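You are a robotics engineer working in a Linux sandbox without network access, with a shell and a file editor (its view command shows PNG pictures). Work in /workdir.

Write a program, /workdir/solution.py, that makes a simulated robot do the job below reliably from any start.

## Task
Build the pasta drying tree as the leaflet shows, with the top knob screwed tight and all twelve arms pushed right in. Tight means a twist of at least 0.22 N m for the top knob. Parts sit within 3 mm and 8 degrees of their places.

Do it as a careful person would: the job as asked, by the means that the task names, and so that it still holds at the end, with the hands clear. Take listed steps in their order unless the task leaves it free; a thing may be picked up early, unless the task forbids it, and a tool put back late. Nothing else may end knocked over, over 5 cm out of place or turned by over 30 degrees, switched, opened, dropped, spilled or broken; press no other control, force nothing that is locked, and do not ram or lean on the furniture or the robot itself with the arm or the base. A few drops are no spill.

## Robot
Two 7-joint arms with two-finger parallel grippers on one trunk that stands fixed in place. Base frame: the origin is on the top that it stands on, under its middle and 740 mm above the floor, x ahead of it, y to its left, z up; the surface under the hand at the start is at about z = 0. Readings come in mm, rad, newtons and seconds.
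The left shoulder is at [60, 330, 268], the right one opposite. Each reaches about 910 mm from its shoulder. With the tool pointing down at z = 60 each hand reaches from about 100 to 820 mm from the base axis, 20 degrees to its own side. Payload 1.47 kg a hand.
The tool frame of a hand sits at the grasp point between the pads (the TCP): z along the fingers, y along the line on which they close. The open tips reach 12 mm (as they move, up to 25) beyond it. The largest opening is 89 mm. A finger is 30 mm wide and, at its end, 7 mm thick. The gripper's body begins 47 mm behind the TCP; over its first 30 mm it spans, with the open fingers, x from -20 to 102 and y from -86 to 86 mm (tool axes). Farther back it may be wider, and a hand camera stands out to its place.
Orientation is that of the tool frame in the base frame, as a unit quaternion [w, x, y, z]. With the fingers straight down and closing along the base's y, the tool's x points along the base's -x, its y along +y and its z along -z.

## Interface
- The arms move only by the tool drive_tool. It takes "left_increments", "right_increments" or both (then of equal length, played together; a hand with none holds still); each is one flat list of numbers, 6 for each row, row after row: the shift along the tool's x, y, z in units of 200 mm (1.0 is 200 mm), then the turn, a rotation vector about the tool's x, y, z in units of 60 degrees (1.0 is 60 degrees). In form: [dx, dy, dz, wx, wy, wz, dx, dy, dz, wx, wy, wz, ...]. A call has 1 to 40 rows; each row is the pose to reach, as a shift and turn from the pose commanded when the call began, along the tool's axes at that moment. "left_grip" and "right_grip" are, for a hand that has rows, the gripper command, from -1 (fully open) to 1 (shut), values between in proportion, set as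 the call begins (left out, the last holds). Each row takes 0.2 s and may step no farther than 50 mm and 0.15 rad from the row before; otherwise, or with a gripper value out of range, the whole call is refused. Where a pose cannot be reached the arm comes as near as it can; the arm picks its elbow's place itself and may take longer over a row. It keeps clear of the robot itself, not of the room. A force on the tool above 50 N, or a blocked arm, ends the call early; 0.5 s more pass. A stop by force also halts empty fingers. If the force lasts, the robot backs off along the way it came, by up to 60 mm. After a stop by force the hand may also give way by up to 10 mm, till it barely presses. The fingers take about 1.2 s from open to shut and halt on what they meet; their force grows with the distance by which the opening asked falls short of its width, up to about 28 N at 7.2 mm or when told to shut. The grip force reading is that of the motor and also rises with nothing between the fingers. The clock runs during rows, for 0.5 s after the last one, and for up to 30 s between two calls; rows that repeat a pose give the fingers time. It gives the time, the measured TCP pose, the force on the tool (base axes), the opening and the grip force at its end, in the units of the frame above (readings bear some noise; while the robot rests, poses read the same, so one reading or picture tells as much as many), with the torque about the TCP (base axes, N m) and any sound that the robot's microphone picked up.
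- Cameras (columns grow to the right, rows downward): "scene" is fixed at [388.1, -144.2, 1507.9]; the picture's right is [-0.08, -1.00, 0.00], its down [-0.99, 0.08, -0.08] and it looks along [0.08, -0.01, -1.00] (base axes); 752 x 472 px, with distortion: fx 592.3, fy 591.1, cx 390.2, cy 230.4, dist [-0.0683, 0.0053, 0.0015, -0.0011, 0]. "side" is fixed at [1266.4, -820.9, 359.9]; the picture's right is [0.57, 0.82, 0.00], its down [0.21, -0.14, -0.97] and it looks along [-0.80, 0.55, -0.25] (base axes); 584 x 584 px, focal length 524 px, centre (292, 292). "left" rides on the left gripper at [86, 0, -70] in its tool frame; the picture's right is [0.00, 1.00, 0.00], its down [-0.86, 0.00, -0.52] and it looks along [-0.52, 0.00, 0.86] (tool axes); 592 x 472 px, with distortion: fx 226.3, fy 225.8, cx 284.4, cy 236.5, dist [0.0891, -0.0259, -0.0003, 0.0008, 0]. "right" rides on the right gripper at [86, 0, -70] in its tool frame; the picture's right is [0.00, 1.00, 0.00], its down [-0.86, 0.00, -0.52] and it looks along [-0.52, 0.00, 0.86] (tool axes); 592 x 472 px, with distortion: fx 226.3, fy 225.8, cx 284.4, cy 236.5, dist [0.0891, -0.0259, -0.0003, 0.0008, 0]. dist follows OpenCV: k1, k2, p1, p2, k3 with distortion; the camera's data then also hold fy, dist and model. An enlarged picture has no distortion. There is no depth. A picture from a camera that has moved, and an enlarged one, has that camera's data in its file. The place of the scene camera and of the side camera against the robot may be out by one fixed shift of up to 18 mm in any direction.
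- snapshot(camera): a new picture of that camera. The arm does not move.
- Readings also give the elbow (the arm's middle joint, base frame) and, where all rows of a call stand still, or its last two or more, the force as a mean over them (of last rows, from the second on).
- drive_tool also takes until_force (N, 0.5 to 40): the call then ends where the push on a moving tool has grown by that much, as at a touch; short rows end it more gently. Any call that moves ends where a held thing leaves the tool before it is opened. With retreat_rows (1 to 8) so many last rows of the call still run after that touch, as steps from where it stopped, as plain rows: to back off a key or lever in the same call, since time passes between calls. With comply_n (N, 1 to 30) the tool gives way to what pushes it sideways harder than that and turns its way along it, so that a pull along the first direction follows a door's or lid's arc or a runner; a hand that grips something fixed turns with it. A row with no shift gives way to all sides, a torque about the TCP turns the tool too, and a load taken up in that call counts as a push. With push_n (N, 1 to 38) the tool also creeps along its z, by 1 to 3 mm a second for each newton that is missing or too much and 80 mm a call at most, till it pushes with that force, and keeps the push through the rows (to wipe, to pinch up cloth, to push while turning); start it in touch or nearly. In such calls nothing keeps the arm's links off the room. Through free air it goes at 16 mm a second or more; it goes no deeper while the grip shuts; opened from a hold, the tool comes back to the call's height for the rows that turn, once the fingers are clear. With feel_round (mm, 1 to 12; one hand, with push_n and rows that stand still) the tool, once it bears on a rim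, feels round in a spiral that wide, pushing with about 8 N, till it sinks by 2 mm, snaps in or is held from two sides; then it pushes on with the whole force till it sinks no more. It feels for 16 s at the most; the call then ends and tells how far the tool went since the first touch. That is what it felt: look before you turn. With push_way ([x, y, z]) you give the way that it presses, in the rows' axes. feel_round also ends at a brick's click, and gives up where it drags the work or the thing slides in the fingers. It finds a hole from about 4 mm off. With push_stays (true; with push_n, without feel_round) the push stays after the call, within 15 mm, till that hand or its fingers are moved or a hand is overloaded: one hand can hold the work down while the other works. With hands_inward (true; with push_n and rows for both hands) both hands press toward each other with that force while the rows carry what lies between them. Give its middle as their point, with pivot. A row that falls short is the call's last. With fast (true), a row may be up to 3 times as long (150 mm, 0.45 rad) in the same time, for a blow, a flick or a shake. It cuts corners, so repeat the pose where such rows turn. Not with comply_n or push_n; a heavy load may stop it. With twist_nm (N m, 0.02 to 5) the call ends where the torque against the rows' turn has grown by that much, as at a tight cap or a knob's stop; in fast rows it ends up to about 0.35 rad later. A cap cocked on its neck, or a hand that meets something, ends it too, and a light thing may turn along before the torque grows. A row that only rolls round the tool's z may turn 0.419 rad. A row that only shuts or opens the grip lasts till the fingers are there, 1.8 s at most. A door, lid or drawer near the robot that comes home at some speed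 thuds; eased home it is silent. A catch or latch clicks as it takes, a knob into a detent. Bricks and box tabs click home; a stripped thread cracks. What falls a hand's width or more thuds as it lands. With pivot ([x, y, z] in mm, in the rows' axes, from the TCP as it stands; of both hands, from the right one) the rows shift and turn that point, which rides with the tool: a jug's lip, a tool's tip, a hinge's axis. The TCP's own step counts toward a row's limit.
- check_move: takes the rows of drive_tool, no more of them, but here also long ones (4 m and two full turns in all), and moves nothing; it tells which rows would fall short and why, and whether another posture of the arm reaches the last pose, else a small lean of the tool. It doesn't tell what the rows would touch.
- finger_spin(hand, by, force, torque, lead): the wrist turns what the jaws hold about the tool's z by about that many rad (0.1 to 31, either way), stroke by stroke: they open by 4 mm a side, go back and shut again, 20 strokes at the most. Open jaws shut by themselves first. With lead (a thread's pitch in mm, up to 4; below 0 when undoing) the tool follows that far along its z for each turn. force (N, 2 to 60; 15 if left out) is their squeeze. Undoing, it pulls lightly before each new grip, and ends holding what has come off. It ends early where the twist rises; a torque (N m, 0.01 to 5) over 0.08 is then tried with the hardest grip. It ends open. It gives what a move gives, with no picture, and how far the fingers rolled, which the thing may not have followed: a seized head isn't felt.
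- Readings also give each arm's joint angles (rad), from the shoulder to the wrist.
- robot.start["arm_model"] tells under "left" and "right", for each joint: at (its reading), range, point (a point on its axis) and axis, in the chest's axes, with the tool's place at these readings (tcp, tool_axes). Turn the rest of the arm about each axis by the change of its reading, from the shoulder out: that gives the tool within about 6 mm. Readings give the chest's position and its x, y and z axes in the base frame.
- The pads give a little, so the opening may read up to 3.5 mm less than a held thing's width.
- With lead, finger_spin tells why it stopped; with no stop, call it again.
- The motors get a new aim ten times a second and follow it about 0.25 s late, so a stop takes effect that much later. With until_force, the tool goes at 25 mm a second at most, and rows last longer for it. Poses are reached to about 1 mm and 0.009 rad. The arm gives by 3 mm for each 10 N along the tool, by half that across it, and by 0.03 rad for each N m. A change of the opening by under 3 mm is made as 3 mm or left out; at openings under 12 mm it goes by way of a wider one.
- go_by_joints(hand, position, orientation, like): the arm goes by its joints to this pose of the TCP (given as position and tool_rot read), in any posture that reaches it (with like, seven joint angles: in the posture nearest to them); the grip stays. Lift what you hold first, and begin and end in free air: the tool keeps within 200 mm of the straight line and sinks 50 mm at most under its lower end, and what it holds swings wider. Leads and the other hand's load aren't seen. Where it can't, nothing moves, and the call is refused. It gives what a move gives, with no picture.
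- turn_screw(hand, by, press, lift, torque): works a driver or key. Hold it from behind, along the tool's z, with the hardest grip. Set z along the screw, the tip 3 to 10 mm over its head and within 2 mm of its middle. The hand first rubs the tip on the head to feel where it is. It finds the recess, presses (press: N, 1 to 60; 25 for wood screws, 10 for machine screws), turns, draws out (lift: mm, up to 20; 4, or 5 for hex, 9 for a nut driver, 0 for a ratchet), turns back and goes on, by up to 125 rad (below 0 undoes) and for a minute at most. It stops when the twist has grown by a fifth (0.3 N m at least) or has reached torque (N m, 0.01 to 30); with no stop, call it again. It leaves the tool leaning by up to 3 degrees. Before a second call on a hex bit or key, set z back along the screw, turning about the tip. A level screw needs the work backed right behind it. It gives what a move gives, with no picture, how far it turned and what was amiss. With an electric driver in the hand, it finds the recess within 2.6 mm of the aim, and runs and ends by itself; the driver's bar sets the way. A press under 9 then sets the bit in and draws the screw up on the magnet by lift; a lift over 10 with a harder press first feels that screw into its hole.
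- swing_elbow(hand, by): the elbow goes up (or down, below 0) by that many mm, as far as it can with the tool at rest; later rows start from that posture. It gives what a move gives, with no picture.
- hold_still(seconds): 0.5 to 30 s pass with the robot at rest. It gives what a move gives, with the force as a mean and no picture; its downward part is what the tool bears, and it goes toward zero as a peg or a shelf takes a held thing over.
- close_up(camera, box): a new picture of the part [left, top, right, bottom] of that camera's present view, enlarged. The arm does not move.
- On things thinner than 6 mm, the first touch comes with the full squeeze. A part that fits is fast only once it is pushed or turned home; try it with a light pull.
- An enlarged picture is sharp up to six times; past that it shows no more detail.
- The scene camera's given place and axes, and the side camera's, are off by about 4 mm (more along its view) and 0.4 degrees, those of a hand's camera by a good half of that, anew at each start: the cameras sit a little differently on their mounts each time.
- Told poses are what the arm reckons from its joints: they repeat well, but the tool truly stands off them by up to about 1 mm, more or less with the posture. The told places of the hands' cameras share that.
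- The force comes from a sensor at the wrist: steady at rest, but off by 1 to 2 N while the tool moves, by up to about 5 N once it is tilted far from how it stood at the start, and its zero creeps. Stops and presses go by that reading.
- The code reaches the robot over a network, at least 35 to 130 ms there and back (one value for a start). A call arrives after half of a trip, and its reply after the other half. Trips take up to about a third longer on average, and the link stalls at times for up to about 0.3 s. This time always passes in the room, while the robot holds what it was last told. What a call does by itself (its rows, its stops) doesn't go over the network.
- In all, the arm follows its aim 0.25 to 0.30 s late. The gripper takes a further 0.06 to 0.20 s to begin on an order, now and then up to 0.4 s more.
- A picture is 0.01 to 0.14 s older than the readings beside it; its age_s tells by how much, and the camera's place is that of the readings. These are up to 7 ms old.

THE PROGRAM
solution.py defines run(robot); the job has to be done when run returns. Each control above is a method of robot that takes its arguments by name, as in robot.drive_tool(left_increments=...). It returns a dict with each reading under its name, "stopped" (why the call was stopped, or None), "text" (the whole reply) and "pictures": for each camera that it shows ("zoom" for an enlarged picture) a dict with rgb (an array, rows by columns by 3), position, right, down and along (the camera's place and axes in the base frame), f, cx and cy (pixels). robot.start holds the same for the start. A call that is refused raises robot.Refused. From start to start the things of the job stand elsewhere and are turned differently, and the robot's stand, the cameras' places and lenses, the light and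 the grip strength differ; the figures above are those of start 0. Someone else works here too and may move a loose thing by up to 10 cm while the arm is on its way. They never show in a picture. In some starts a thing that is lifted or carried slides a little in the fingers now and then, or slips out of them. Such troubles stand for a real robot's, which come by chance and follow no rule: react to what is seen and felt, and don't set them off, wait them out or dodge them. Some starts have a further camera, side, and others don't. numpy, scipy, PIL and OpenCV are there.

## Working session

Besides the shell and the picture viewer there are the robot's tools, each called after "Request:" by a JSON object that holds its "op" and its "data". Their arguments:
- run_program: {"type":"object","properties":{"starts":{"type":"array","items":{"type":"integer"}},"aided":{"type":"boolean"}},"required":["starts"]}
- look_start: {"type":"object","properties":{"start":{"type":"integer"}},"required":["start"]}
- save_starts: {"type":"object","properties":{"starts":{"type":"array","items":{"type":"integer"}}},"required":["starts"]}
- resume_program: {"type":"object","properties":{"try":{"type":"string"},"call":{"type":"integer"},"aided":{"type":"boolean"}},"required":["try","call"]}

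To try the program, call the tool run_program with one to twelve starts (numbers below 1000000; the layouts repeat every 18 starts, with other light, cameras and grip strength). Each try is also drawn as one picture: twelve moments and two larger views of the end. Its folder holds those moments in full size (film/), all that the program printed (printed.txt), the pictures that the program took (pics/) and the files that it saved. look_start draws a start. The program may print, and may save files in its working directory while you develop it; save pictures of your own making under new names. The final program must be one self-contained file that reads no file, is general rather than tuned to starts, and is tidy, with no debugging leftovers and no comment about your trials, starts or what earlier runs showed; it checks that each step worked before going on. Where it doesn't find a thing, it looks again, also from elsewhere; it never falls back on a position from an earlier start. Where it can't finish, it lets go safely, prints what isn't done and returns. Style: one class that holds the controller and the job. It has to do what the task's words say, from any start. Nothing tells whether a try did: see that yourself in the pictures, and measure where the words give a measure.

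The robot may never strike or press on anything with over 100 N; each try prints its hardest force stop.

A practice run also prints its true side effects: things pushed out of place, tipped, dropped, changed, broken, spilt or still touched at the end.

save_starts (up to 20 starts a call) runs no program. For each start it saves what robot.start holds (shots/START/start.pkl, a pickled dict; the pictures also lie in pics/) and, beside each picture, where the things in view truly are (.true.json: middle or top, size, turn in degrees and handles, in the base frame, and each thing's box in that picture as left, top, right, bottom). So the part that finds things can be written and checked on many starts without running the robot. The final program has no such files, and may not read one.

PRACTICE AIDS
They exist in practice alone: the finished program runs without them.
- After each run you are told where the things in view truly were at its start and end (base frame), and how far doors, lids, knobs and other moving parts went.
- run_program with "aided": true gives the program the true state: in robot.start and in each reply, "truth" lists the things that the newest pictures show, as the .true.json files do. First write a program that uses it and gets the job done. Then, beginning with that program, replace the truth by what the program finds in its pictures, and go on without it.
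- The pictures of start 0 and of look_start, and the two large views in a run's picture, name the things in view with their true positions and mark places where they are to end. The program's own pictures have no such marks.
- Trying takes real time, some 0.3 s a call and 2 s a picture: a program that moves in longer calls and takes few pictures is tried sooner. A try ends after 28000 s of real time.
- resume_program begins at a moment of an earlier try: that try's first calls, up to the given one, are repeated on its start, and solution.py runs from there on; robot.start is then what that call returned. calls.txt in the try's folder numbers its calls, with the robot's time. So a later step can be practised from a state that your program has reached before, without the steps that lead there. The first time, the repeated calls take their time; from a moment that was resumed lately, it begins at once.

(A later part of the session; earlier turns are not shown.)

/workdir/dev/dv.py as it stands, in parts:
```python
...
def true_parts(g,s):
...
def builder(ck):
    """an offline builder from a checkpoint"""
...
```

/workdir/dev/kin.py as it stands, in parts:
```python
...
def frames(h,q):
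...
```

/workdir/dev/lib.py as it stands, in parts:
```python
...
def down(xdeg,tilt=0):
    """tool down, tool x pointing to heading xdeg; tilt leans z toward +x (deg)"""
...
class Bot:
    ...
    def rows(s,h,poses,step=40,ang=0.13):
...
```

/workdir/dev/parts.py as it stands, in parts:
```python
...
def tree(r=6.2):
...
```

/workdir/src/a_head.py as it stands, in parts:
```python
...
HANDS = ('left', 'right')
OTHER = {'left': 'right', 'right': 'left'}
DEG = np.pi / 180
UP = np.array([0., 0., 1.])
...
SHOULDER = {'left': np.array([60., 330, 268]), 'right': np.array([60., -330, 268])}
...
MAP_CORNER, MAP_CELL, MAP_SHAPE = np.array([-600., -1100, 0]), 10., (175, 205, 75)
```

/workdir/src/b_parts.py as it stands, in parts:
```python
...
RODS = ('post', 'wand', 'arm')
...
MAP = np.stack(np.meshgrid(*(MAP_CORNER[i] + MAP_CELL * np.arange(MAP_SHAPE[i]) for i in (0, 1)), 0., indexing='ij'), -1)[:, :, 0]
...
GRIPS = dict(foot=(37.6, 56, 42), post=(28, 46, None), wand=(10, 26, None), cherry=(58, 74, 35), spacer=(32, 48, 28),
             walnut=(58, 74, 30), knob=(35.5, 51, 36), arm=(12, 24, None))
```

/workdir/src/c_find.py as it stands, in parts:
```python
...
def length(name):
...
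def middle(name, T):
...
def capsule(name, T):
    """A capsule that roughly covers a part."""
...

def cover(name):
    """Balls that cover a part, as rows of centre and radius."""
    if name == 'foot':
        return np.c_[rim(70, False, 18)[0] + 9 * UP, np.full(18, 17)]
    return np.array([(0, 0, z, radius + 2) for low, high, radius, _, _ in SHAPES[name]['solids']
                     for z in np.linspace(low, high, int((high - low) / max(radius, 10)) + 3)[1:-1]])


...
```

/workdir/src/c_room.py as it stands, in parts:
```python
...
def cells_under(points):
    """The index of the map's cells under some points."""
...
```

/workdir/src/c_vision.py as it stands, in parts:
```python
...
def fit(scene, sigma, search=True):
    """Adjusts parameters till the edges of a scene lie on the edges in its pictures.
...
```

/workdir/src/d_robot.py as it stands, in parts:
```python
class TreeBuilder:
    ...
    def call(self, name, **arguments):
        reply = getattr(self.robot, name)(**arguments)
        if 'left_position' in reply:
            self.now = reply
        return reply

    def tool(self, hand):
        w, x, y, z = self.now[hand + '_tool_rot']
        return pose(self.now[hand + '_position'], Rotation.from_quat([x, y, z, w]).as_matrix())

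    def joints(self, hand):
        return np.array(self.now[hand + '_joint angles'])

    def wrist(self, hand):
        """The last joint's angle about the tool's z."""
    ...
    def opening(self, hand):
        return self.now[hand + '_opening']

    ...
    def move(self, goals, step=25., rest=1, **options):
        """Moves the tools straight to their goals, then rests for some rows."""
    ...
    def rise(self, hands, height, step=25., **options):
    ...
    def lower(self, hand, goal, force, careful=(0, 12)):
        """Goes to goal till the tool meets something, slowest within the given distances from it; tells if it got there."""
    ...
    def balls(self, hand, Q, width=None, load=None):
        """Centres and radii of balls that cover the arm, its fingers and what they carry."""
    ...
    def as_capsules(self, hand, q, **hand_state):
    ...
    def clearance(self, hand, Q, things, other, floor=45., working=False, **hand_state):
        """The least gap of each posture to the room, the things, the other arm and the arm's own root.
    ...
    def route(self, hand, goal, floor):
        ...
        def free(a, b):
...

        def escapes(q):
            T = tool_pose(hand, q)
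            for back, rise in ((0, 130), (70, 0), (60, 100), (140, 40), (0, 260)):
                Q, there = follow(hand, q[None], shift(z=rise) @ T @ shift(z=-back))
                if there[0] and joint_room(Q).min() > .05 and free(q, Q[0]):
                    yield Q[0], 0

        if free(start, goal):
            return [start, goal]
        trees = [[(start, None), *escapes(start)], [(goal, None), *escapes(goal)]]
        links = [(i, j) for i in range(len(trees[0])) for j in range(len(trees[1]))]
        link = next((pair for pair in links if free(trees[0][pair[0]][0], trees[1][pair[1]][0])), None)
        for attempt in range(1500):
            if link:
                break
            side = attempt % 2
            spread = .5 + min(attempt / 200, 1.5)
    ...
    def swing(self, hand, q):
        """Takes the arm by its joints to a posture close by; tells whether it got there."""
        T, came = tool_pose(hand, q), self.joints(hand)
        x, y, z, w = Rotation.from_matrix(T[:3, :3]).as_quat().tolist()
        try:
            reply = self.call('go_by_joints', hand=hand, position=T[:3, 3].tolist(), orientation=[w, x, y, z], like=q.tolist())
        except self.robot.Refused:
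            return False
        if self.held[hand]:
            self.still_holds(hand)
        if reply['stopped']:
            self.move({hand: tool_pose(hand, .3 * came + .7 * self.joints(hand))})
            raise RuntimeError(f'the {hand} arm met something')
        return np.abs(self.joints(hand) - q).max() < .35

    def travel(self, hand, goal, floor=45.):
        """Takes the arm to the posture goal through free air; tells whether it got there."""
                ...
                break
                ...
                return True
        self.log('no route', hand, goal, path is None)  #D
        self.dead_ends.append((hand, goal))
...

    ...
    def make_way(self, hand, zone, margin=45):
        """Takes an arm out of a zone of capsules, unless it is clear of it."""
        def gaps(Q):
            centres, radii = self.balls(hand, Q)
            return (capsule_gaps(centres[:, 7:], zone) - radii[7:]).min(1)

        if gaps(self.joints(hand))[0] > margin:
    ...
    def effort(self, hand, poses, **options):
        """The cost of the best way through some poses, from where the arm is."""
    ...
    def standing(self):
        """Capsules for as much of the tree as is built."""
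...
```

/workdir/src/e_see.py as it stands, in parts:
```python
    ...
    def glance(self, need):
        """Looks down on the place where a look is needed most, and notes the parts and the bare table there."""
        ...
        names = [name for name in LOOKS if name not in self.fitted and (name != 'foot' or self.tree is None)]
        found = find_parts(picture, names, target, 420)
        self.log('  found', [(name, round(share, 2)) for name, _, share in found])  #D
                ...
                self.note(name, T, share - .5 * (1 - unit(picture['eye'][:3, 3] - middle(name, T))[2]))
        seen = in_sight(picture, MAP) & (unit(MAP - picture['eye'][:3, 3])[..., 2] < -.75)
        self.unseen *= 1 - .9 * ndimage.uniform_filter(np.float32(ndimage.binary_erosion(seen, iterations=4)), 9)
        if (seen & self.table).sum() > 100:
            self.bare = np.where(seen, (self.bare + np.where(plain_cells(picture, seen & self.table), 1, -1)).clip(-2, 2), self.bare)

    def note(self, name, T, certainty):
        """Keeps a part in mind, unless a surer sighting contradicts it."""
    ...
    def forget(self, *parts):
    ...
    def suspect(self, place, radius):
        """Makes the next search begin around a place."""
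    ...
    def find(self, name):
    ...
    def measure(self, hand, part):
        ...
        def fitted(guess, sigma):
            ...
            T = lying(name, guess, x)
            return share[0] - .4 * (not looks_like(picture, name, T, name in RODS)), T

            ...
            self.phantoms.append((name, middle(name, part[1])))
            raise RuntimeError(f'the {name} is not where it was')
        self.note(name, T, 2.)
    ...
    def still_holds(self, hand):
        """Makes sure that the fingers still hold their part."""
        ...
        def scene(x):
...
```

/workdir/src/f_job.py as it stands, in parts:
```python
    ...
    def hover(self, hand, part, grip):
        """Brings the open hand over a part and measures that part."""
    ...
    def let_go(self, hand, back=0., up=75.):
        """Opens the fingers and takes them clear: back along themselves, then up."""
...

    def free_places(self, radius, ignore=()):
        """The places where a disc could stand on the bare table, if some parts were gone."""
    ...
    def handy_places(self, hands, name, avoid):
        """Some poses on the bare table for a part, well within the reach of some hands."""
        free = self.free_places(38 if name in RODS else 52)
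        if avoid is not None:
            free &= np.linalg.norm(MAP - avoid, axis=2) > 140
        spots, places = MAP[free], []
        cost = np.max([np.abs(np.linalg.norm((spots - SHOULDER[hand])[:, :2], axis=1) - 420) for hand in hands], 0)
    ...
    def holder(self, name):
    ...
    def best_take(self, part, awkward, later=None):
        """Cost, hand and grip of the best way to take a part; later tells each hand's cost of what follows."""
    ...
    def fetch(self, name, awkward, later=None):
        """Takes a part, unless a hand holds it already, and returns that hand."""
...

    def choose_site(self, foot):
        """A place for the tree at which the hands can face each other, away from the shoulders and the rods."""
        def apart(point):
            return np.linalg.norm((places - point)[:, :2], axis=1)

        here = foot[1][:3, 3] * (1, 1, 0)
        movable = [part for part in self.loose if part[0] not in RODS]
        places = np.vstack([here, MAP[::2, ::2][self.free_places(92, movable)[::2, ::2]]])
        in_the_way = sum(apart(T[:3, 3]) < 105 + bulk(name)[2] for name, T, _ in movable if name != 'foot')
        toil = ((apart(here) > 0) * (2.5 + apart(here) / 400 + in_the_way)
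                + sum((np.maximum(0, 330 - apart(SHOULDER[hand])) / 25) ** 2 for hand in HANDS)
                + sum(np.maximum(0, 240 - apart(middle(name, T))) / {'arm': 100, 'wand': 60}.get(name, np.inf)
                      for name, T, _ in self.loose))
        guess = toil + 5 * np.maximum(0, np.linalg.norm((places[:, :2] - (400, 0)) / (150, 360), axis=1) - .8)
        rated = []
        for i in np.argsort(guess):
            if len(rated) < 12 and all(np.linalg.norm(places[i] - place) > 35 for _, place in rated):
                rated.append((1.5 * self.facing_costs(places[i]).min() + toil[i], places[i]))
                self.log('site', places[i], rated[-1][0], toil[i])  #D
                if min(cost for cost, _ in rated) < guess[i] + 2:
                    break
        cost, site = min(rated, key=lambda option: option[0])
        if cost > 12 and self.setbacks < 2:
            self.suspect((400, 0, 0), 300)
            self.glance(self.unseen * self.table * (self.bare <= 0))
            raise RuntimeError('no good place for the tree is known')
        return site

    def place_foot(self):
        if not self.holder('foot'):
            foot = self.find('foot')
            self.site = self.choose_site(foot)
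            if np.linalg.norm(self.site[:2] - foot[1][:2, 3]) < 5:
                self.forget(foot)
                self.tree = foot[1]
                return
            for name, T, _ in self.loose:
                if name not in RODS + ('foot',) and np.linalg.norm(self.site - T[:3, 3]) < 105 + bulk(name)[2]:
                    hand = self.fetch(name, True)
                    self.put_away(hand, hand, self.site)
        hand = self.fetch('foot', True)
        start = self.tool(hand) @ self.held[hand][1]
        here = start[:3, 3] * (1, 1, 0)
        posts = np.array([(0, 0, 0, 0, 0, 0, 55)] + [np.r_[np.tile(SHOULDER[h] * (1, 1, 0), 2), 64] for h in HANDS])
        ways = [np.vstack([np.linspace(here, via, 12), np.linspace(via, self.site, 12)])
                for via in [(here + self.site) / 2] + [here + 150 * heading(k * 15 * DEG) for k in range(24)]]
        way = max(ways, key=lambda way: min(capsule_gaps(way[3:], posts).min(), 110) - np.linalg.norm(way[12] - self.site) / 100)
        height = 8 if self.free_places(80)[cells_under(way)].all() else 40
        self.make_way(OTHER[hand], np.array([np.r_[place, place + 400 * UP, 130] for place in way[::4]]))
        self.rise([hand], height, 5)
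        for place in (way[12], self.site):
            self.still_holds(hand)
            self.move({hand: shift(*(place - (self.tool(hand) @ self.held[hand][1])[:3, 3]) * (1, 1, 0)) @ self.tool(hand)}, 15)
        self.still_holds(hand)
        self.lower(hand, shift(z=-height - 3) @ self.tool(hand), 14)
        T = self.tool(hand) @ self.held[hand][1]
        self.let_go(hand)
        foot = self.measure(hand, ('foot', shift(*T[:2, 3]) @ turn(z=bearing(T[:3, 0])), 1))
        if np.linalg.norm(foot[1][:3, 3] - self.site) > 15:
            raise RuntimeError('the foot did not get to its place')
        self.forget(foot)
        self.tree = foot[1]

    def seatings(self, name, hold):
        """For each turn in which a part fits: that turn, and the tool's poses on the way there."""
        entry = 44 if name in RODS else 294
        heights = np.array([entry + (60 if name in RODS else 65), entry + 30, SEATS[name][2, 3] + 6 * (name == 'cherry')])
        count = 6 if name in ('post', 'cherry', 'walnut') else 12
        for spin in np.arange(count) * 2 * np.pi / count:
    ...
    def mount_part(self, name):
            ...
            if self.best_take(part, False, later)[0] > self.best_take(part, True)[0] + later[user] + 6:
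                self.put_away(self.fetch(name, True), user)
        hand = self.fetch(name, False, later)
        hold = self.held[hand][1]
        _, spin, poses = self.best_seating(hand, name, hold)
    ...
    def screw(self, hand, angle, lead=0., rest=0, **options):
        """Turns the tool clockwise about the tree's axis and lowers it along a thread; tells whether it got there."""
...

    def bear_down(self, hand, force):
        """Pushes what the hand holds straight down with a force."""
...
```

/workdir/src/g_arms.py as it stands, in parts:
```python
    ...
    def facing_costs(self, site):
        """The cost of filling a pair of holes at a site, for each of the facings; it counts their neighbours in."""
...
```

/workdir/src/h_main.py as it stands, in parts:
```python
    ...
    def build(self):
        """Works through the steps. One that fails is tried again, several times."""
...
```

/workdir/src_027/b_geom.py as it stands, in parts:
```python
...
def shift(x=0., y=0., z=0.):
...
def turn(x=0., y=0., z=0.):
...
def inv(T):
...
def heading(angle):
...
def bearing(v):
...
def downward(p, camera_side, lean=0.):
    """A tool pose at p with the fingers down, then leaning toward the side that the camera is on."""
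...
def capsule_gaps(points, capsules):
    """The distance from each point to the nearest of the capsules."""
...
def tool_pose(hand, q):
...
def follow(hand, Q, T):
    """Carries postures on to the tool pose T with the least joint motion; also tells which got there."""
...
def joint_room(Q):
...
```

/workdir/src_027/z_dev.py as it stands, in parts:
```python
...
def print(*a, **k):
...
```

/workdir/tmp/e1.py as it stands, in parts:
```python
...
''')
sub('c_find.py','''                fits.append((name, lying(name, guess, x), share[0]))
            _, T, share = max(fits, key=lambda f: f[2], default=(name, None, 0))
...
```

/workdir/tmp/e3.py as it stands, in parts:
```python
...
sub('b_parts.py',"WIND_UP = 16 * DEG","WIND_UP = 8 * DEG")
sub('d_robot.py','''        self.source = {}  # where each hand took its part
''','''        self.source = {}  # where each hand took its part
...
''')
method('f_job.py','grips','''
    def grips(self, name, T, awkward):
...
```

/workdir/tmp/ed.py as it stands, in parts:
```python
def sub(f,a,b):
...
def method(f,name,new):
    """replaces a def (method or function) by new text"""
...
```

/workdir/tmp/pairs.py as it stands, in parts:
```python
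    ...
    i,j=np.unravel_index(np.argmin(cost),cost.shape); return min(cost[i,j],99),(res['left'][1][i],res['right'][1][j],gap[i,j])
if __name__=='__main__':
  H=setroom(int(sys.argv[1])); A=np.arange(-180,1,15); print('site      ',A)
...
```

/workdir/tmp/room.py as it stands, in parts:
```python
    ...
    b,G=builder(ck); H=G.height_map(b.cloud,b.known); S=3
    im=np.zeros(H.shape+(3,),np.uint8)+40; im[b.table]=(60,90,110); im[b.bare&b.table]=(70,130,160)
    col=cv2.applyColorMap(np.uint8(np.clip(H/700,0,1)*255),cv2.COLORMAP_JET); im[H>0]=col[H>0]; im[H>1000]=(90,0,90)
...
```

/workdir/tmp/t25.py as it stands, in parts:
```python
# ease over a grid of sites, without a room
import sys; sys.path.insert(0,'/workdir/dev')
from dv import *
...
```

```bash
cd /workdir; cat > dev/mock.py <<'E'
"""mock.py ck... : plays the job kinematically from a checkpoint, to test the planning"""
import sys,io,contextlib,traceback; sys.path.insert(0,'/workdir/dev')
from dv import *
from types import SimpleNamespace as NS
def play(ck,verbose):
    b0,G=builder(ck); g=G.fit.__globals__; Base=G.TreeBuilder; lines=[]; bad=[]
    g['fit']=lambda scene,sigma,search=True:(np.zeros(len(sigma)),np.ones(len(scene(np.zeros(len(sigma))))))
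    g['looks_like']=lambda *a:True; g['in_sight']=lambda p,x:np.linalg.norm((x-p['eye'][:3,3])[...,:2],axis=-1)<400
    g['plain_cells']=lambda p,t:b.bare>=0
    g['find_parts']=lambda p,names,c,r:[(n,T,.9) for n,T in b.true if n in names and np.linalg.norm(G.middle(n,T)[:2]-c[:2])<330]
    class M(Base):
        n=0
        def log(s,*a): lines.append(' '.join(map(str,(s.n,)+tuple(round(float(v),1) if isinstance(v,(float,np.floating)) else v for v in a))))
        def draw(s,*a): pass
        def checkpoint(s,w): s.log('==',w)
        def setq(s,h,q):
            T=G.tool_pose(h,q); x,y,z,w=G.Rotation.from_matrix(T[:3,:3]).as_quat()
            s.now.update({h+'_joint angles':q,h+'_position':T[:3,3],h+'_tool_rot':[w,x,y,z],h+'_force':[0,0,0],h+'_torque':[0,0,0]})
        def call(s,name,**a):
            s.n+=1; assert name=='go_by_joints'; s.setq(a['hand'],np.array(a['like'])); return dict(stopped=None)
        def drive(s,rows,width=None,**o):
            s.n+=1; f=sys._getframe(1); ok=True
            while f.f_code.co_name in('move','go','rise','grip','lower','screw','tare','press','bear_down','<genexpr>'): f=f.f_back
            who=f.f_code.co_name
            for h,P in rows.items():
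                if width is not None: s.now[h+'_opening']=min(width,89) if width else G.GRIPS[f.f_locals['name']][0] if who=='take' else dict(turn_tree=58,screw_knob=35.5,aim_pair=12).get(who,0)
                for T in P:
                    Q,there=G.follow(h,s.joints(h)[None],T)
                    if not there[0] or G.joint_room(Q).min()<0: bad.append(f'{s.n} {who} {h} unreachable'); ok=False; break
                    s.setq(h,Q[0])
            for h in rows:
                gap=s.clearance(h,[s.joints(h)],s.standing()[6:],s.as_capsules(G.OTHER[h],s.joints(G.OTHER[h])),0,True)[0]
                if gap<-12: bad.append(f'{s.n} {who} {h} gap {gap:.0f}')
            return ok
        def picture(s,h,points=None): return dict(eye=s.tool(h)@G.CAMERA,blockers=np.zeros((0,4)))
        def chart(s,h,end): s.move({h:end})
        def measure(s,h,part):
            s.forget(part); n=part[0]
            near=[T for m,T in s.true if m==n and np.linalg.norm((G.middle(n,T)-G.middle(*part[:2]))[:2])<25] or [part[1]]*(n=='foot')
            if not near: s.suspect(G.middle(*part[:2]),130); raise RuntimeError('not where it was')
            s.note(n,near[0],2.); return s.loose[-1]
        def take(s,h,part,aw):
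            s.true=[t for t in s.true if t[1] is not part[1]]; Base.take(s,h,part,aw)
        def put_away(s,*a):
            Base.put_away(s,*a); s.true.append(s.loose[-1][:2]); s.moved+=1
        def turn_tree(s,a): s.turns+=1; Base.turn_tree(s,a)
        def press(s,frames,holds,force,floor=0):
            if len(frames)==2 and force>0: s.move({h:frames[h]@G.shift(z=0 if force==4 else 11.5)@G.inv(holds[h]) for h in frames})
            return np.full(len(frames),11.5),np.full(len(frames),force)
        def start_thread(s,h): s.screw(h,2.4-s.wrist(h)); return True
        def screw_knob(s): s.tight=True; s.let_go(s.holder('knob'),up=60)
    b=M.__new__(M); b.__dict__.update({k:v for k,v in b0.__dict__.items() if k not in('log','draw')}); b.now=dict(b.now)
    b.robot=NS(Refused=KeyError); b.dead_ends=[]; b.passing={}; b.moved=b.turns=0; b.setbacks=0
    s=int(ck.split('start')[1].split('/')[0]); b.true=true_parts(g,s)
    for n,T,c in b.loose:
        if not any(m==n and np.linalg.norm((G.middle(n,T)-G.middle(n,S))[:2])<25 for m,S in b.true) and (n=='knob' or (n=='arm' and c>.8 and sum(m==n for m,_ in b.true)<12)): b.true.append((n,T))
    for i,(n,T) in enumerate(b.true):
        if n in('post','wand'):
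            S=[S for m,S,c in b.loose if m==n]
            if S and S[0][:3,2]@T[:3,2]<0: b.true[i]=(n,T@G.shift(z=G.length(n))@G.turn(y=np.pi))
    g['print']=lambda *a: (lines.append(' '.join(a)),bad.append(' '.join(a)))
    t=time.process_time()
    try: b.build()
    except Exception: bad.append(traceback.format_exc()[-900:])
    open(f'/workdir/tmp/mock{s}.txt','w').write('\n'.join(lines)+'\n')
    print(s,'layout',s%18,'site',None if b.tree is None else b.tree[:2,3].round(),'calls',b.n,'moved',b.moved,'turns',b.turns,'noroute',sum('no route' in l for l in lines),'cpu',round(time.process_time()-t),'|','; '.join(bad[:8] if len(bad)<9 else bad[:7]+bad[-1:]),flush=True)
if __name__=='__main__':
    for ck in sys.argv[1:]: play(ck,0)
E
cat > tmp/cks.sh <<'E'
#!/bin/bash
# first checkpoint after the search in each run given
for r in "$@"; do n=$(grep -m1 "== stand the foot" $r/log.txt | cut -d' ' -f1); [ -n "$n" ] && printf "%s/ck%04d.pkl\n" $r $n; done
E
chmod +x tmp/cks.sh; export OMP_NUM_THREADS=1 OPENBLAS_NUM_THREADS=1; time (tmp/cks.sh runs/027_* | xargs -P2 -n1 timeout 500 python3 dev/mock.py)
```

```text
55 layout 1 site [400. 280.] calls 665 moved 6 turns 4 noroute 0 cpu 13 | 69 place_foot left unreachable; 70 place_foot left unreachable; 73 let_go left unreachable; Could not stand the foot: the foot did not get to its place; The tree is built.
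54 layout 0 site [ 408. -213.] calls 647 moved 8 turns 3 noroute 0 cpu 13 | 189 hover left gap -48; 190 take left gap -51; 191 take left gap -38; 192 take left gap -38; 193 take left gap -44; 194 take left gap -45; The tree is built.
59 layout 5 site [ 400. -360.] calls 562 moved 3 turns 5 noroute 0 cpu 9 | The tree is built.
61 layout 7 site [ 380. -320.] calls 546 moved 1 turns 6 noroute 4 cpu 21 | 386 aim_pair left gap -15; 386 aim_pair right gap -15; Could not push in 4 arms: not where it was; 458 aim_pair left gap -15; 458 aim_pair right gap -15; 529 aim_pair left gap -15; 529 aim_pair right gap -15; The tree is built.
63 layout 9 site [360. 400.] calls 984 moved 29 turns 4 noroute 3 cpu 37 | 48 hover left gap -37; 49 take left gap -36; 50 take left gap -39; 51 take left gap -39; 52 place_foot left gap -37; 54 place_foot left unreachable; 57 let_go left unreachable; Not done: push in 2 arms
56 layout 2 site [  80. -780.] calls 142 moved 3 turns 0 noroute 45 cpu 142 | Could not stand the foot: no good place for the tree is known; Could not stand the foot: no good place for the tree is known; 72 place_foot left gap -23; 73 place_foot left unreachable; 73 place_foot left gap -47; 74 place_foot left gap -74; 75 let_go left gap -74; Not done: fit the post; fit the wand; fit the cherry; fit the spacer; fit the walnut; fit the knob; screw the knob tight; push in 12 arms
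66 layout 12 site [ 400. -280.] calls 924 moved 32 turns 4 noroute 0 cpu 28 | 574 hover right gap -17; 575 take right gap -25; 576 take right gap -26; 577 take right gap -26; 578 take right gap -28; 579 take right gap -17; 582 put_away right gap -27; Not done: push in 2 arms
70 layout 16 site [ 380. -280.] calls 573 moved 3 turns 4 noroute 2 cpu 19 | 196 mount_part right unreachable; Could not push in 2 arms: not where it was; The tree is built.
64 layout 10 site [ 348. -290.] calls 310 moved 1 turns 2 noroute 47 cpu 133 | 164 mount_part right gap -48; 165 aim_part right gap -48; 166 slide_in right gap -59; 167 slide_in right gap -59; 168 slide_in right gap -59; 169 slide_in right gap -60; Could not push in 8 arms: the right hand found no way; Not done: push in 8 arms
71 layout 17 site [240. -60.] calls 721 moved 6 turns 5 noroute 12 cpu 75 | 68 hover left gap -46; 69 take left gap -45; 70 take left gap -48; 71 take left gap -48; 72 place_foot left gap -45; The tree is built.
real	4m44.207s
user	8m15.172s
sys	0m3.546s
```

```bash
cd /workdir; python3 - <<'E'
s=open('dev/mock.py').read()
s=s.replace("""                if gap<-12: bad.append(f'{s.n} {who} {h} gap {gap:.0f}')
""","""                if gap<-12:
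                    c,r=s.balls(h,s.joints(h)); c=c[0]; k=len(G.ARM_BALLS)
                    parts=dict(other=G.capsule_gaps(c,s.as_capsules(G.OTHER[h],s.joints(G.OTHER[h])))-r,mast=G.capsule_gaps(c,G.MAST)-r,room=np.r_[[99]*5,(G.ndimage.map_coordinates(s.room,((c-G.MAP_CORNER)/10).T,order=1,mode='nearest')-r)[5:]])
                    if len(s.standing()[6:]): parts['tree']=(G.capsule_gaps(c,s.standing()[6:])-r)[:k]
                    w=min(parts,key=lambda n:parts[n][4:].min()); m=f'{who} {h} gap {parts[w][4:].min():.0f} {w} ball {4+parts[w][4:].argmin()}'; s.log('BAD',m)
                    if parts[w][4:].min()<-3 and s.n>getattr(s,'last',0)+12: bad.append(f'{s.n} {m}'); s.last=s.n
""")
open('dev/mock.py','w').write(s)
E
export OMP_NUM_THREADS=1 OPENBLAS_NUM_THREADS=1; tmp/cks.sh runs/027_start54 runs/027_start63 | xargs -P2 -n1 timeout 500 python3 dev/mock.py; grep -v "locate\|hold\|measure" tmp/mock54.txt | sed -n '/fit the knob/,/screw/p' | cut -c1-200;  grep -v "locate\|hold\|measure" tmp/mock63.txt | head -40 | cut -c1-200; grep "choose_arm\|put_away\|==\|Could" tmp/mock63.txt | tail -32 | cut -c1-150
```

```text
54 layout 0 site [ 408. -213.] calls 647 moved 8 turns 3 noroute 0 cpu 15 | 189 hover left gap -33 other ball 19; The tree is built.
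63 layout 9 site [360. 400.] calls 984 moved 29 turns 4 noroute 3 cpu 37 | 48 hover left gap -22 other ball 21; 54 place_foot left unreachable; 57 let_go left unreachable; Could not stand the foot: the foot did not get to its place; Could not push in 2 arms: the hands did not get an arm each; Could not push in 2 arms: the hands did not get an arm each; Could not push in 2 arms: the hands did not get an arm each; Not done: push in 2 arms
181 == fit the knob
181   takes knob False {'left': np.float64(inf), 'right': np.float64(0.2651243657947193)} [('left', np.float64(inf)), ('right', np.float64(9.7))]
181   takes knob True None [('left', np.float64(3.3)), ('right', np.float64(5.1))]
181   takes knob True None [('left', np.float64(3.3)), ('right', np.float64(5.1))]
189 BAD hover left gap -33 other ball 19
190 BAD take left gap -36 other ball 19
191 BAD take left gap -23 other ball 19
192 BAD take left gap -23 other ball 19
192 take left knob [-0.01 -0.    0.  ] 35.5
193 BAD take left gap -29 other ball 19
194 BAD take left gap -30 other ball 20
194 put_away left right knob [200.   -90.    15.15]
200   takes knob False {'left': np.float64(inf), 'right': np.float64(0.2651243657947193)} [('left', np.float64(inf)), ('right', np.float64(2.3))]
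215 take right knob [ 0.01 -0.01 -0.02] 35.5
227 seat knob -3.5 -2.0 [0 0 0]
228 == screw the knob tight
42 == stand the foot
42 site [360. 400.   0.] 8.4 7.0
42   takes foot True None [('left', np.float64(3.4)), ('right', np.float64(6.6))]
48 BAD hover left gap -22 other ball 21
49 BAD take left gap -21 other ball 20
50 BAD take left gap -24 other ball 19
51 BAD take left gap -24 other ball 19
51 take left foot [0.01 0.   0.  ] 37.6
51 no route right [ 1.33 -0.86 -0.55  1.51 -0.58  2.32  0.53] True
51 no route right [ 1.36 -0.67 -0.52  1.55 -0.38  2.15 -1.37] True
51 no route right [ 2.26 -0.91 -0.86  1.31 -0.92  2.29 -1.16] True
52 BAD place_foot left gap -22 other ball 20
Could not stand the foot: the foot did not get to its place
57 == stand the foot
57 site [360. 400.   0.] 7.5 6.2
57   takes foot True None [('left', np.float64(3.3)), ('right', np.float64(2.2))]
66 take right foot [-0.   -0.01  0.  ] 37.6
74 == fit the post
74   takes post False {'left': np.float64(0.3920677599663003), 'right': np.float64(1.9889477385079646)} [('left', np.float64(1.8)), ('right', np.float64(5.0))]
74   takes post True None [('left', np.float64(0.9)), ('right', np.float64(1.2))]
74   takes post False {'left': np.float64(0.3920677599663003), 'right': np.float64(1.9889477385079646)} [('left', np.float64(1.8)), ('right', np.float64(5.0))]
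82 take left post [ 0.02 -0.   -0.03] 28
93 seat post -27.0 -2.0 [0 0 0]
97 stands post [0. 0. 0.] [0. 0. 0.] [1.]
97 == fit the wand
97   takes wand False {'left': np.float64(0.42283890067892826), 'right': np.float64(2.7594128832389337)} [('left', np.float64(2.2)), ('right', np.float64(5.5))]
97   takes wand True None [('left', np.float64(0.4)), ('right', np.float64(0.5))]
97   takes wand False {'left': np.float64(0.42283890067892826), 'right': np.float64(2.7594128832389337)} [('left', np.float64(2.2)), ('right', np.float64(5.5))]
103 take left wand [-0.01 -0.    0.  ] 10
114 seat wand -28.0 -2.0 [0 0 0]
118 stands wand [0. 0. 0.] [0. 0. 0.] [1.]
118 == fit the cherry
118   takes cherry False {'left': np.float64(0.9153651514317158), 'right': np.float64(inf)} [('left', np.float64(2.5)), ('right', np.float64(inf))]
118   takes cherry True None [('left', np.float64(1.5)), ('right', np.float64(3.1))]
118   takes cherry False {'left': np.float64(0.9153651514317158), 'right': np.float64(inf)} [('left', np.float64(2.5)), ('right', np.float64(inf))]
124 take left cherry [-0.    0.01  0.  ] 58
133 seat cherry -79.0 0.0 [0 0 0]
135 == fit the spacer
135   takes spacer False {'left': np.float64(0.31921328125906445), 'right': np.float64(inf)} [('left', np.float64(2.0)), ('right', np.float64(inf))]
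135   takes spacer True None [('left', np.float64(1.3)), ('right', np.float64(1.2))]
835 put_away left right arm [ 269. -445.   22.]
840 choose_arm right 2.6 ('right', array([ 269., -445.,   22.]), False)
Could not push in 2 arms: the hands did not get an arm each
851 == push in 2 arms
851 choose_arm left inf None
851 put_away right left arm [ 269. -445.   22.]
856 choose_arm left 28.5 ('left', array([ 269., -445.,   22.]), False)
867 choose_arm right inf None
867 put_away left right arm [ 269. -445.   22.]
872 choose_arm right 2.5 ('right', array([ 269., -445.,   22.]), False)
883 choose_arm left inf None
883 put_away right left arm [ 269. -445.   22.]
888 choose_arm left 28.5 ('left', array([ 269., -445.,   22.]), False)
899 choose_arm right inf None
899 put_away left right arm [ 269. -445.   22.]
904 choose_arm right 2.5 ('right', array([ 269., -445.,   22.]), False)
Could not push in 2 arms: the hands did not get an arm each
915 == push in 2 arms
915 choose_arm left inf None
915 put_away right left arm [ 269. -445.   22.]
920 choose_arm left 28.2 ('left', array([ 269., -445.,   22.]), False)
931 choose_arm right inf None
931 put_away left right arm [ 269. -445.   22.]
936 choose_arm right 2.6 ('right', array([ 269., -445.,   22.]), False)
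947 choose_arm left inf None
947 put_away right left arm [ 269. -445.   22.]
952 choose_arm left 28.2 ('left', array([ 269., -445.,   22.]), False)
963 choose_arm right inf None
963 put_away left right arm [ 269. -445.   22.]
968 choose_arm right 2.6 ('right', array([ 269., -445.,   22.]), False)
Could not push in 2 arms: the hands did not get an arm each
979 put_away right right arm [ 269. -445.   22.]
```

```bash
cd /workdir; grep "site\|Could\|==" tmp/mock56.txt | head -50 | cut -c1-120; sed -i 's/im\[b.bare&b.table\]/im[(b.bare>0)\&b.table]/' tmp/room.py; python3 tmp/room.py tmp/o.png $(tmp/cks.sh runs/027_start56 runs/027_start63 runs/027_start64 runs/027_start71 runs/027_start55 runs/027_start61)
```

```text
55 == stand the foot
55 site [ 200. -780.    0.] 50.2 5.2
55 site [ 160. -780.    0.] 49.6 4.6
55 site [ 120. -760.    0.] 49.5 4.5
55 site [  80. -740.    0.] 49.2 4.2
55 site [ 180. -740.    0.] 51.5 6.5
55 site [  80. -780.    0.] 49.1 4.1
55 site [ 120. -720.    0.] 50.9 5.9
55 site [  40. -720.    0.] 50.1 5.1
55 site [  80. -700.    0.] 51.4 6.4
55 site [  40. -680.    0.] 51.0 6.0
55 site [  20. -640.    0.] 51.9 6.9
55 site [-120.  120.    0.] 52.9 7.9
Could not stand the foot: no good place for the tree is known
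57 == stand the foot
57 site [ 200. -780.    0.] 50.2 5.2
57 site [ 160. -780.    0.] 49.6 4.6
57 site [ 120. -760.    0.] 49.5 4.5
57 site [  80. -740.    0.] 49.2 4.2
57 site [ 180. -740.    0.] 51.5 6.5
57 site [  80. -780.    0.] 49.1 4.1
57 site [ 120. -720.    0.] 50.9 5.9
57 site [  40. -720.    0.] 50.1 5.1
57 site [  80. -700.    0.] 51.4 6.4
57 site [  40. -680.    0.] 51.0 6.0
57 site [  20. -640.    0.] 51.9 6.9
57 site [-120.  120.    0.] 52.9 7.9
Could not stand the foot: no good place for the tree is known
59 == stand the foot
59 site [ 200. -780.    0.] 50.2 5.2
59 site [ 160. -780.    0.] 49.6 4.6
59 site [ 120. -760.    0.] 49.5 4.5
59 site [  80. -740.    0.] 49.2 4.2
59 site [ 180. -740.    0.] 51.5 6.5
59 site [  80. -780.    0.] 49.1 4.1
59 site [ 120. -720.    0.] 50.9 5.9
59 site [  40. -720.    0.] 50.1 5.1
59 site [  80. -700.    0.] 51.4 6.4
59 site [  40. -680.    0.] 51.0 6.0
59 site [  20. -640.    0.] 51.9 6.9
59 site [-120.  120.    0.] 52.9 7.9
Could not stand the foot: the foot did not get to its place
76 == stand the foot
76 site [ 200. -780.    0.] 49.8 4.8
76 site [ 160. -780.    0.] 49.2 4.2
76 site [ 120. -760.    0.] 49.0 4.0
76 site [  80. -740.    0.] 48.7 3.7
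76 site [ 160. -740.    0.] 50.7 5.7
76 site [  80. -780.    0.] 48.6 3.6
76 site [ 120. -720.    0.] 50.4 5.4
```

View /workdir/tmp/o.png

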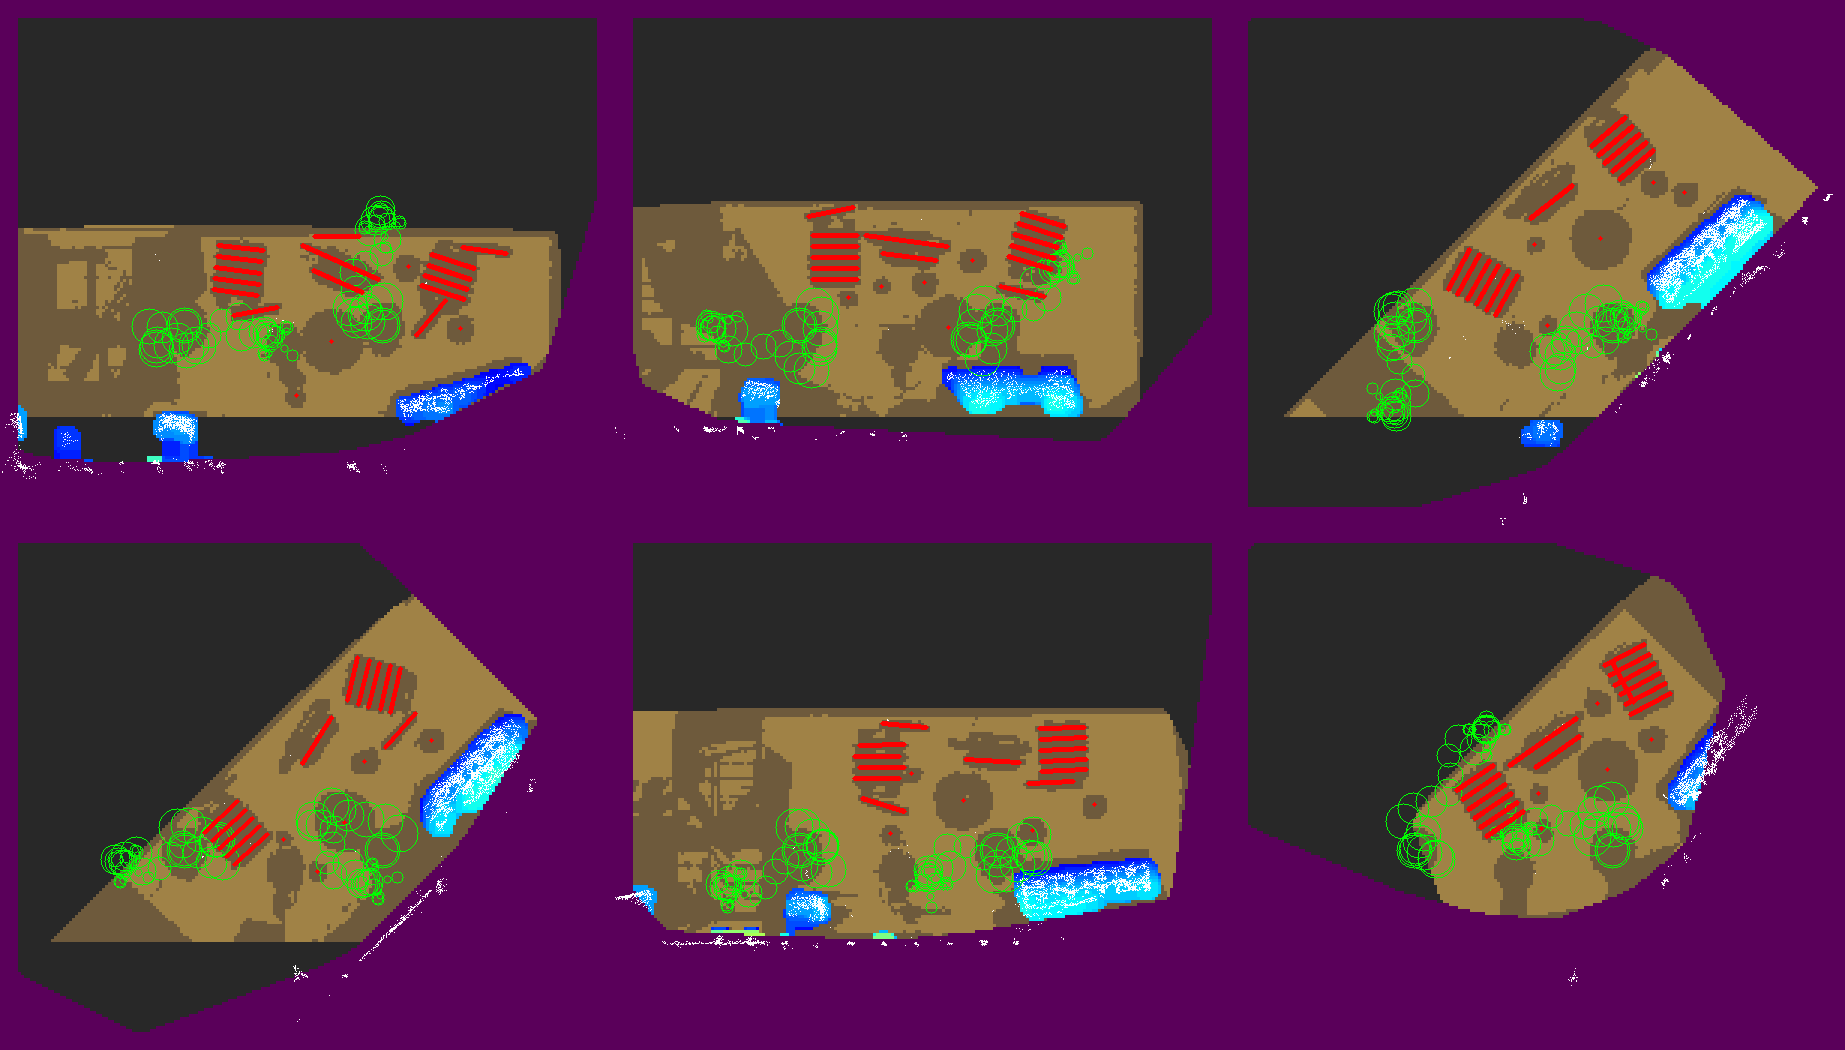

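```bash
cd /workdir; cat > tmp/e4.py <<'E'
import sys; sys.path.insert(0,'/workdir/tmp')
from ed import *
method('f_job.py','free_places','''
    def free_room(self, ignore=()):
        """For each cell of the map, the radius of the bare table around it, if some parts were gone."""
        bare, taken = self.bare > 0, np.zeros(MAP_SHAPE[:2], bool)
        for part in self.loose:
            gaps = capsule_gaps(MAP, capsule(*part[:2])[None] * (1, 1, 0, 1, 1, 0, 1))
            if any(part is gone for gone in ignore):
                bare |= gaps < 28
            else:
                taken |= gaps < 4
        if self.tree is not None:
            taken |= np.linalg.norm(MAP - self.tree[:3, 3] * (1, 1, 0), axis=2) < 110
        bare = ndimage.median_filter(bare & ~taken, 3) & ndimage.binary_erosion(self.table, iterations=2)
        return ndimage.distance_transform_edt(bare) * MAP_CELL
''')
sub('f_job.py','free = self.free_places(38 if name in RODS else 52)','free = self.free_room() > (38 if name in RODS else 52)')
sub('f_job.py','''            free &= np.linalg.norm(MAP - avoid, axis=2) > 140
''','''            free &= np.linalg.norm(MAP - avoid, axis=2) > (200 if name in RODS else 140)
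''')
sub('f_job.py','''    def choose_site(self, foot):''','''    def movable(self):
        """The parts that may be laid elsewhere to make room for the foot: those that lie flat on the table."""
        return [part for part in self.loose if part[0] not in RODS or part[0] == 'arm' and middle(*part[:2])[2] < 9]

    def choose_site(self, foot):''')
method('f_job.py','choose_site','''
    def choose_site(self, foot):
        """A place for the tree at which the hands can face each other, away from the shoulders and the rods."""
        def apart(point):
            return np.linalg.norm((places - point)[:, :2], axis=1)

        def beyond(value, scale):
            return (np.maximum(0, value) / scale) ** 2

        here, room = foot[1][:3, 3] * (1, 1, 0), self.free_room(self.movable())
        places, room = np.vstack([here, MAP[room > 82]]), np.r_[99, room[room > 82]]
        obstacles = sum(in_the_way(part, places) for part in self.movable() if part is not foot)
        toil = ((apart(here) > 0) * (2.5 + apart(here) / 400 + obstacles + beyond(97 - room, 6))
                + sum(beyond(330 - apart(SHOULDER[hand]), 25) for hand in HANDS)
                + sum(np.maximum(0, 240 - apart(middle(name, T))) / {'arm': 120, 'wand': 80}.get(name, np.inf)
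                      for name, T, _ in self.loose))
        x, y = places[:, 0], np.abs(places[:, 1])
        guess = toil + beyond(330 - x, 70) + beyond(x - 480, 60) + beyond(y - 230, 70)
        rated = []
        for i in np.argsort(guess):
            if len(rated) < 12 and all(np.linalg.norm(places[i] - place) > 35 for _, place in rated):
                rated.append((1.5 * self.facing_costs(places[i]).min() + toil[i], places[i]))
                self.log('site', places[i], rated[-1][0], toil[i], room[i])  #D
                if min(cost for cost, _ in rated) < guess[i] + 1:
                    break
        cost, site = min(rated, key=lambda option: option[0])
        if cost > 18 and self.setbacks < 2:
            self.suspect((300, 0, 0), 300)
            self.glance(self.unseen * self.table * (self.bare <= 0))
            raise RuntimeError('no good place for the tree is known')
        return site
''')
sub('c_find.py','''def cover(name):''','''def in_the_way(part, sites):
    """Tells whether a loose part lies too near to each of some sites for the foot."""
    return capsule_gaps(sites, capsule(*part[:2])[None] * (1, 1, 0, 1, 1, 0, 1)) < 105


def cover(name):''')
method('f_job.py','place_foot','''
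    def place_foot(self):
        """Leaves the foot where it is or, if the tree could not be built there, brings it to a better place."""
        if not self.holder('foot'):
            foot = self.find('foot')
            self.site = self.choose_site(foot)
            if np.linalg.norm(self.site[:2] - foot[1][:2, 3]) < 1:
                self.forget(foot)
                self.tree = foot[1]
                return
            for part in self.movable():
                if part is not foot and in_the_way(part, self.site[None]):
                    hand = self.pick_up(part, True)
                    self.put_away(hand, hand, self.site)
            later = {hand: min(self.effort(hand, [downward(self.site + z * UP, side) for z in (110, 45)]) for side in range(6))
                     for hand in HANDS}
            self.pick_up(self.find('foot'), True, later)
        hand = self.holder('foot')
        self.carry_foot(hand)
        T = self.tool(hand) @ self.held[hand][1]
        self.let_go(hand)
        foot = self.measure(hand, ('foot', shift(*T[:2, 3]) @ turn(z=bearing(T[:3, 0])), 1))
        if np.linalg.norm(foot[1][:3, 3] - self.site) > 15:
            raise RuntimeError('the foot did not get to its place')
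        self.forget(foot)
        self.tree = foot[1]

    def carry_foot(self, hand):
        """Carries the heavy foot to the site, upright and low over the table, and sets it down."""
        def carried(spin):
            return [shift(*place + height * UP) @ turn(z=angle) @ shift(*-here) @ self.tool(hand)
                    for place, angle in zip(way, np.linspace(0, spin, len(way)))]

        def leeway(spin):
            Q, least = self.joints(hand)[None], 1.
            for T in carried(spin)[2::3]:
                Q, there = follow(hand, Q, T)
                least = min(least, joint_room(Q).min() if there[0] else -1, Q[0, 3] - .4)
            return min(least, .5) - abs(spin) / 20

        here = (self.tool(hand) @ self.held[hand][1])[:3, 3] * (1, 1, 0)
        posts = np.array([(0, 0, 0, 0, 0, 0, 55)] + [np.r_[np.tile(SHOULDER[h] * (1, 1, 0), 2), 64] for h in HANDS])
        ways = [np.vstack([np.linspace(here, via, 12, False), np.linspace(via, self.site, 24)])
                for via in [(2 * here + self.site) / 3] + [here + 150 * heading(k * 15 * DEG) for k in range(24)]]
        way = max(ways, key=lambda way: min(capsule_gaps(way[3:], posts).min(), 110)
                  - np.linalg.norm(np.diff(way, axis=0), axis=1).sum() / 100)
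        height = 8 if (self.free_room()[cells_under(way)] > 80).all() else 40
        rows = carried(max(np.arange(-120, 121, 30) * DEG, key=leeway))
        self.make_way(OTHER[hand], np.array([np.r_[place, place + 400 * UP, 130] for place in way[::5]]))
        self.rise([hand], height, 5)
        for first in range(0, 36, 9):
            self.still_holds(hand)
            if not self.drive({hand: rows[first:first + 9]}):
                break
        self.still_holds(hand)
        self.lower(hand, shift(z=-height - 3) @ self.tool(hand), 14)
''')
method('f_job.py','fetch','''
    def pick_up(self, part, awkward, later=None):
        """Takes a part with the hand that suits it best, and returns that hand."""
        cost, hand, grip = self.best_take(part, awkward, later)
        if cost == np.inf:
            self.forget(part)
            self.suspect(middle(*part[:2]), 130)
            raise RuntimeError(f'the {part[0]} is out of reach')
        self.take(hand, self.hover(hand, part, grip), awkward)
        return hand
''')
sub('f_job.py','''                self.put_away(self.fetch(name, True), user)
        hand = self.fetch(name, False, later)
''','''                self.put_away(self.pick_up(part, True), user)
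            self.pick_up(self.find(name), False, later)
        hand = self.holder(name)
''')
sub('d_robot.py','''            return (capsule_gaps(centres[:, 7:], zone) - radii[7:]).min(1)
''','''            return (capsule_gaps(centres[:, 4:], zone) - radii[4:] + 15 * (np.arange(4, len(radii)) < 7)).min(1)
''')
sub('d_robot.py','''        if free(start, goal):
''','''        if ends[1] < -10:
            return None
        if free(start, goal):
''')
E
python3 tmp/e4.py; grep -n "free_places\|self.fetch(" src/*.py; export OMP_NUM_THREADS=1 OPENBLAS_NUM_THREADS=1; time (tmp/cks.sh runs/027_start{54,55,56,63,64,66,71} | xargs -P2 -n1 timeout 270 python3 dev/mock.py)
```

```text
54 layout 0 site [ 408. -213.] calls 669 moved 8 turns 3 noroute 0 cpu 15 | The tree is built.
55 layout 1 site [410. 280.] calls 661 moved 6 turns 4 noroute 0 cpu 15 | 71 carry_foot left unreachable; 72 carry_foot left unreachable; Could not stand the foot: the foot did not get to its place; The tree is built.
63 layout 9 site [ 350. -260.] calls 577 moved 3 turns 4 noroute 0 cpu 12 | The tree is built.
56 layout 2 site [160. -30.] calls 739 moved 7 turns 4 noroute 9 cpu 50 | Could not push in 2 arms: not where it was; The tree is built.
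66 layout 12 site [ 420. -230.] calls 645 moved 6 turns 4 noroute 2 cpu 22 | The tree is built.
71 layout 17 site [240. -61.] calls 731 moved 6 turns 5 noroute 8 cpu 50 | The tree is built.
64 layout 10 site [ 348. -290.] calls 312 moved 1 turns 2 noroute 47 cpu 126 | 164 mount_part right gap -48 room ball 10; Could not push in 8 arms: the right hand found no way; Could not push in 8 arms: the right hand found no way; Could not push in 8 arms: the right hand found no way; Could not push in 8 arms: the right hand found no way; Could not push in 8 arms: the right hand found no way; Could not push in 8 arms: the right hand found no way; Not done: push in 8 arms
real	3m2.789s
user	4m52.363s
sys	0m2.972s
```

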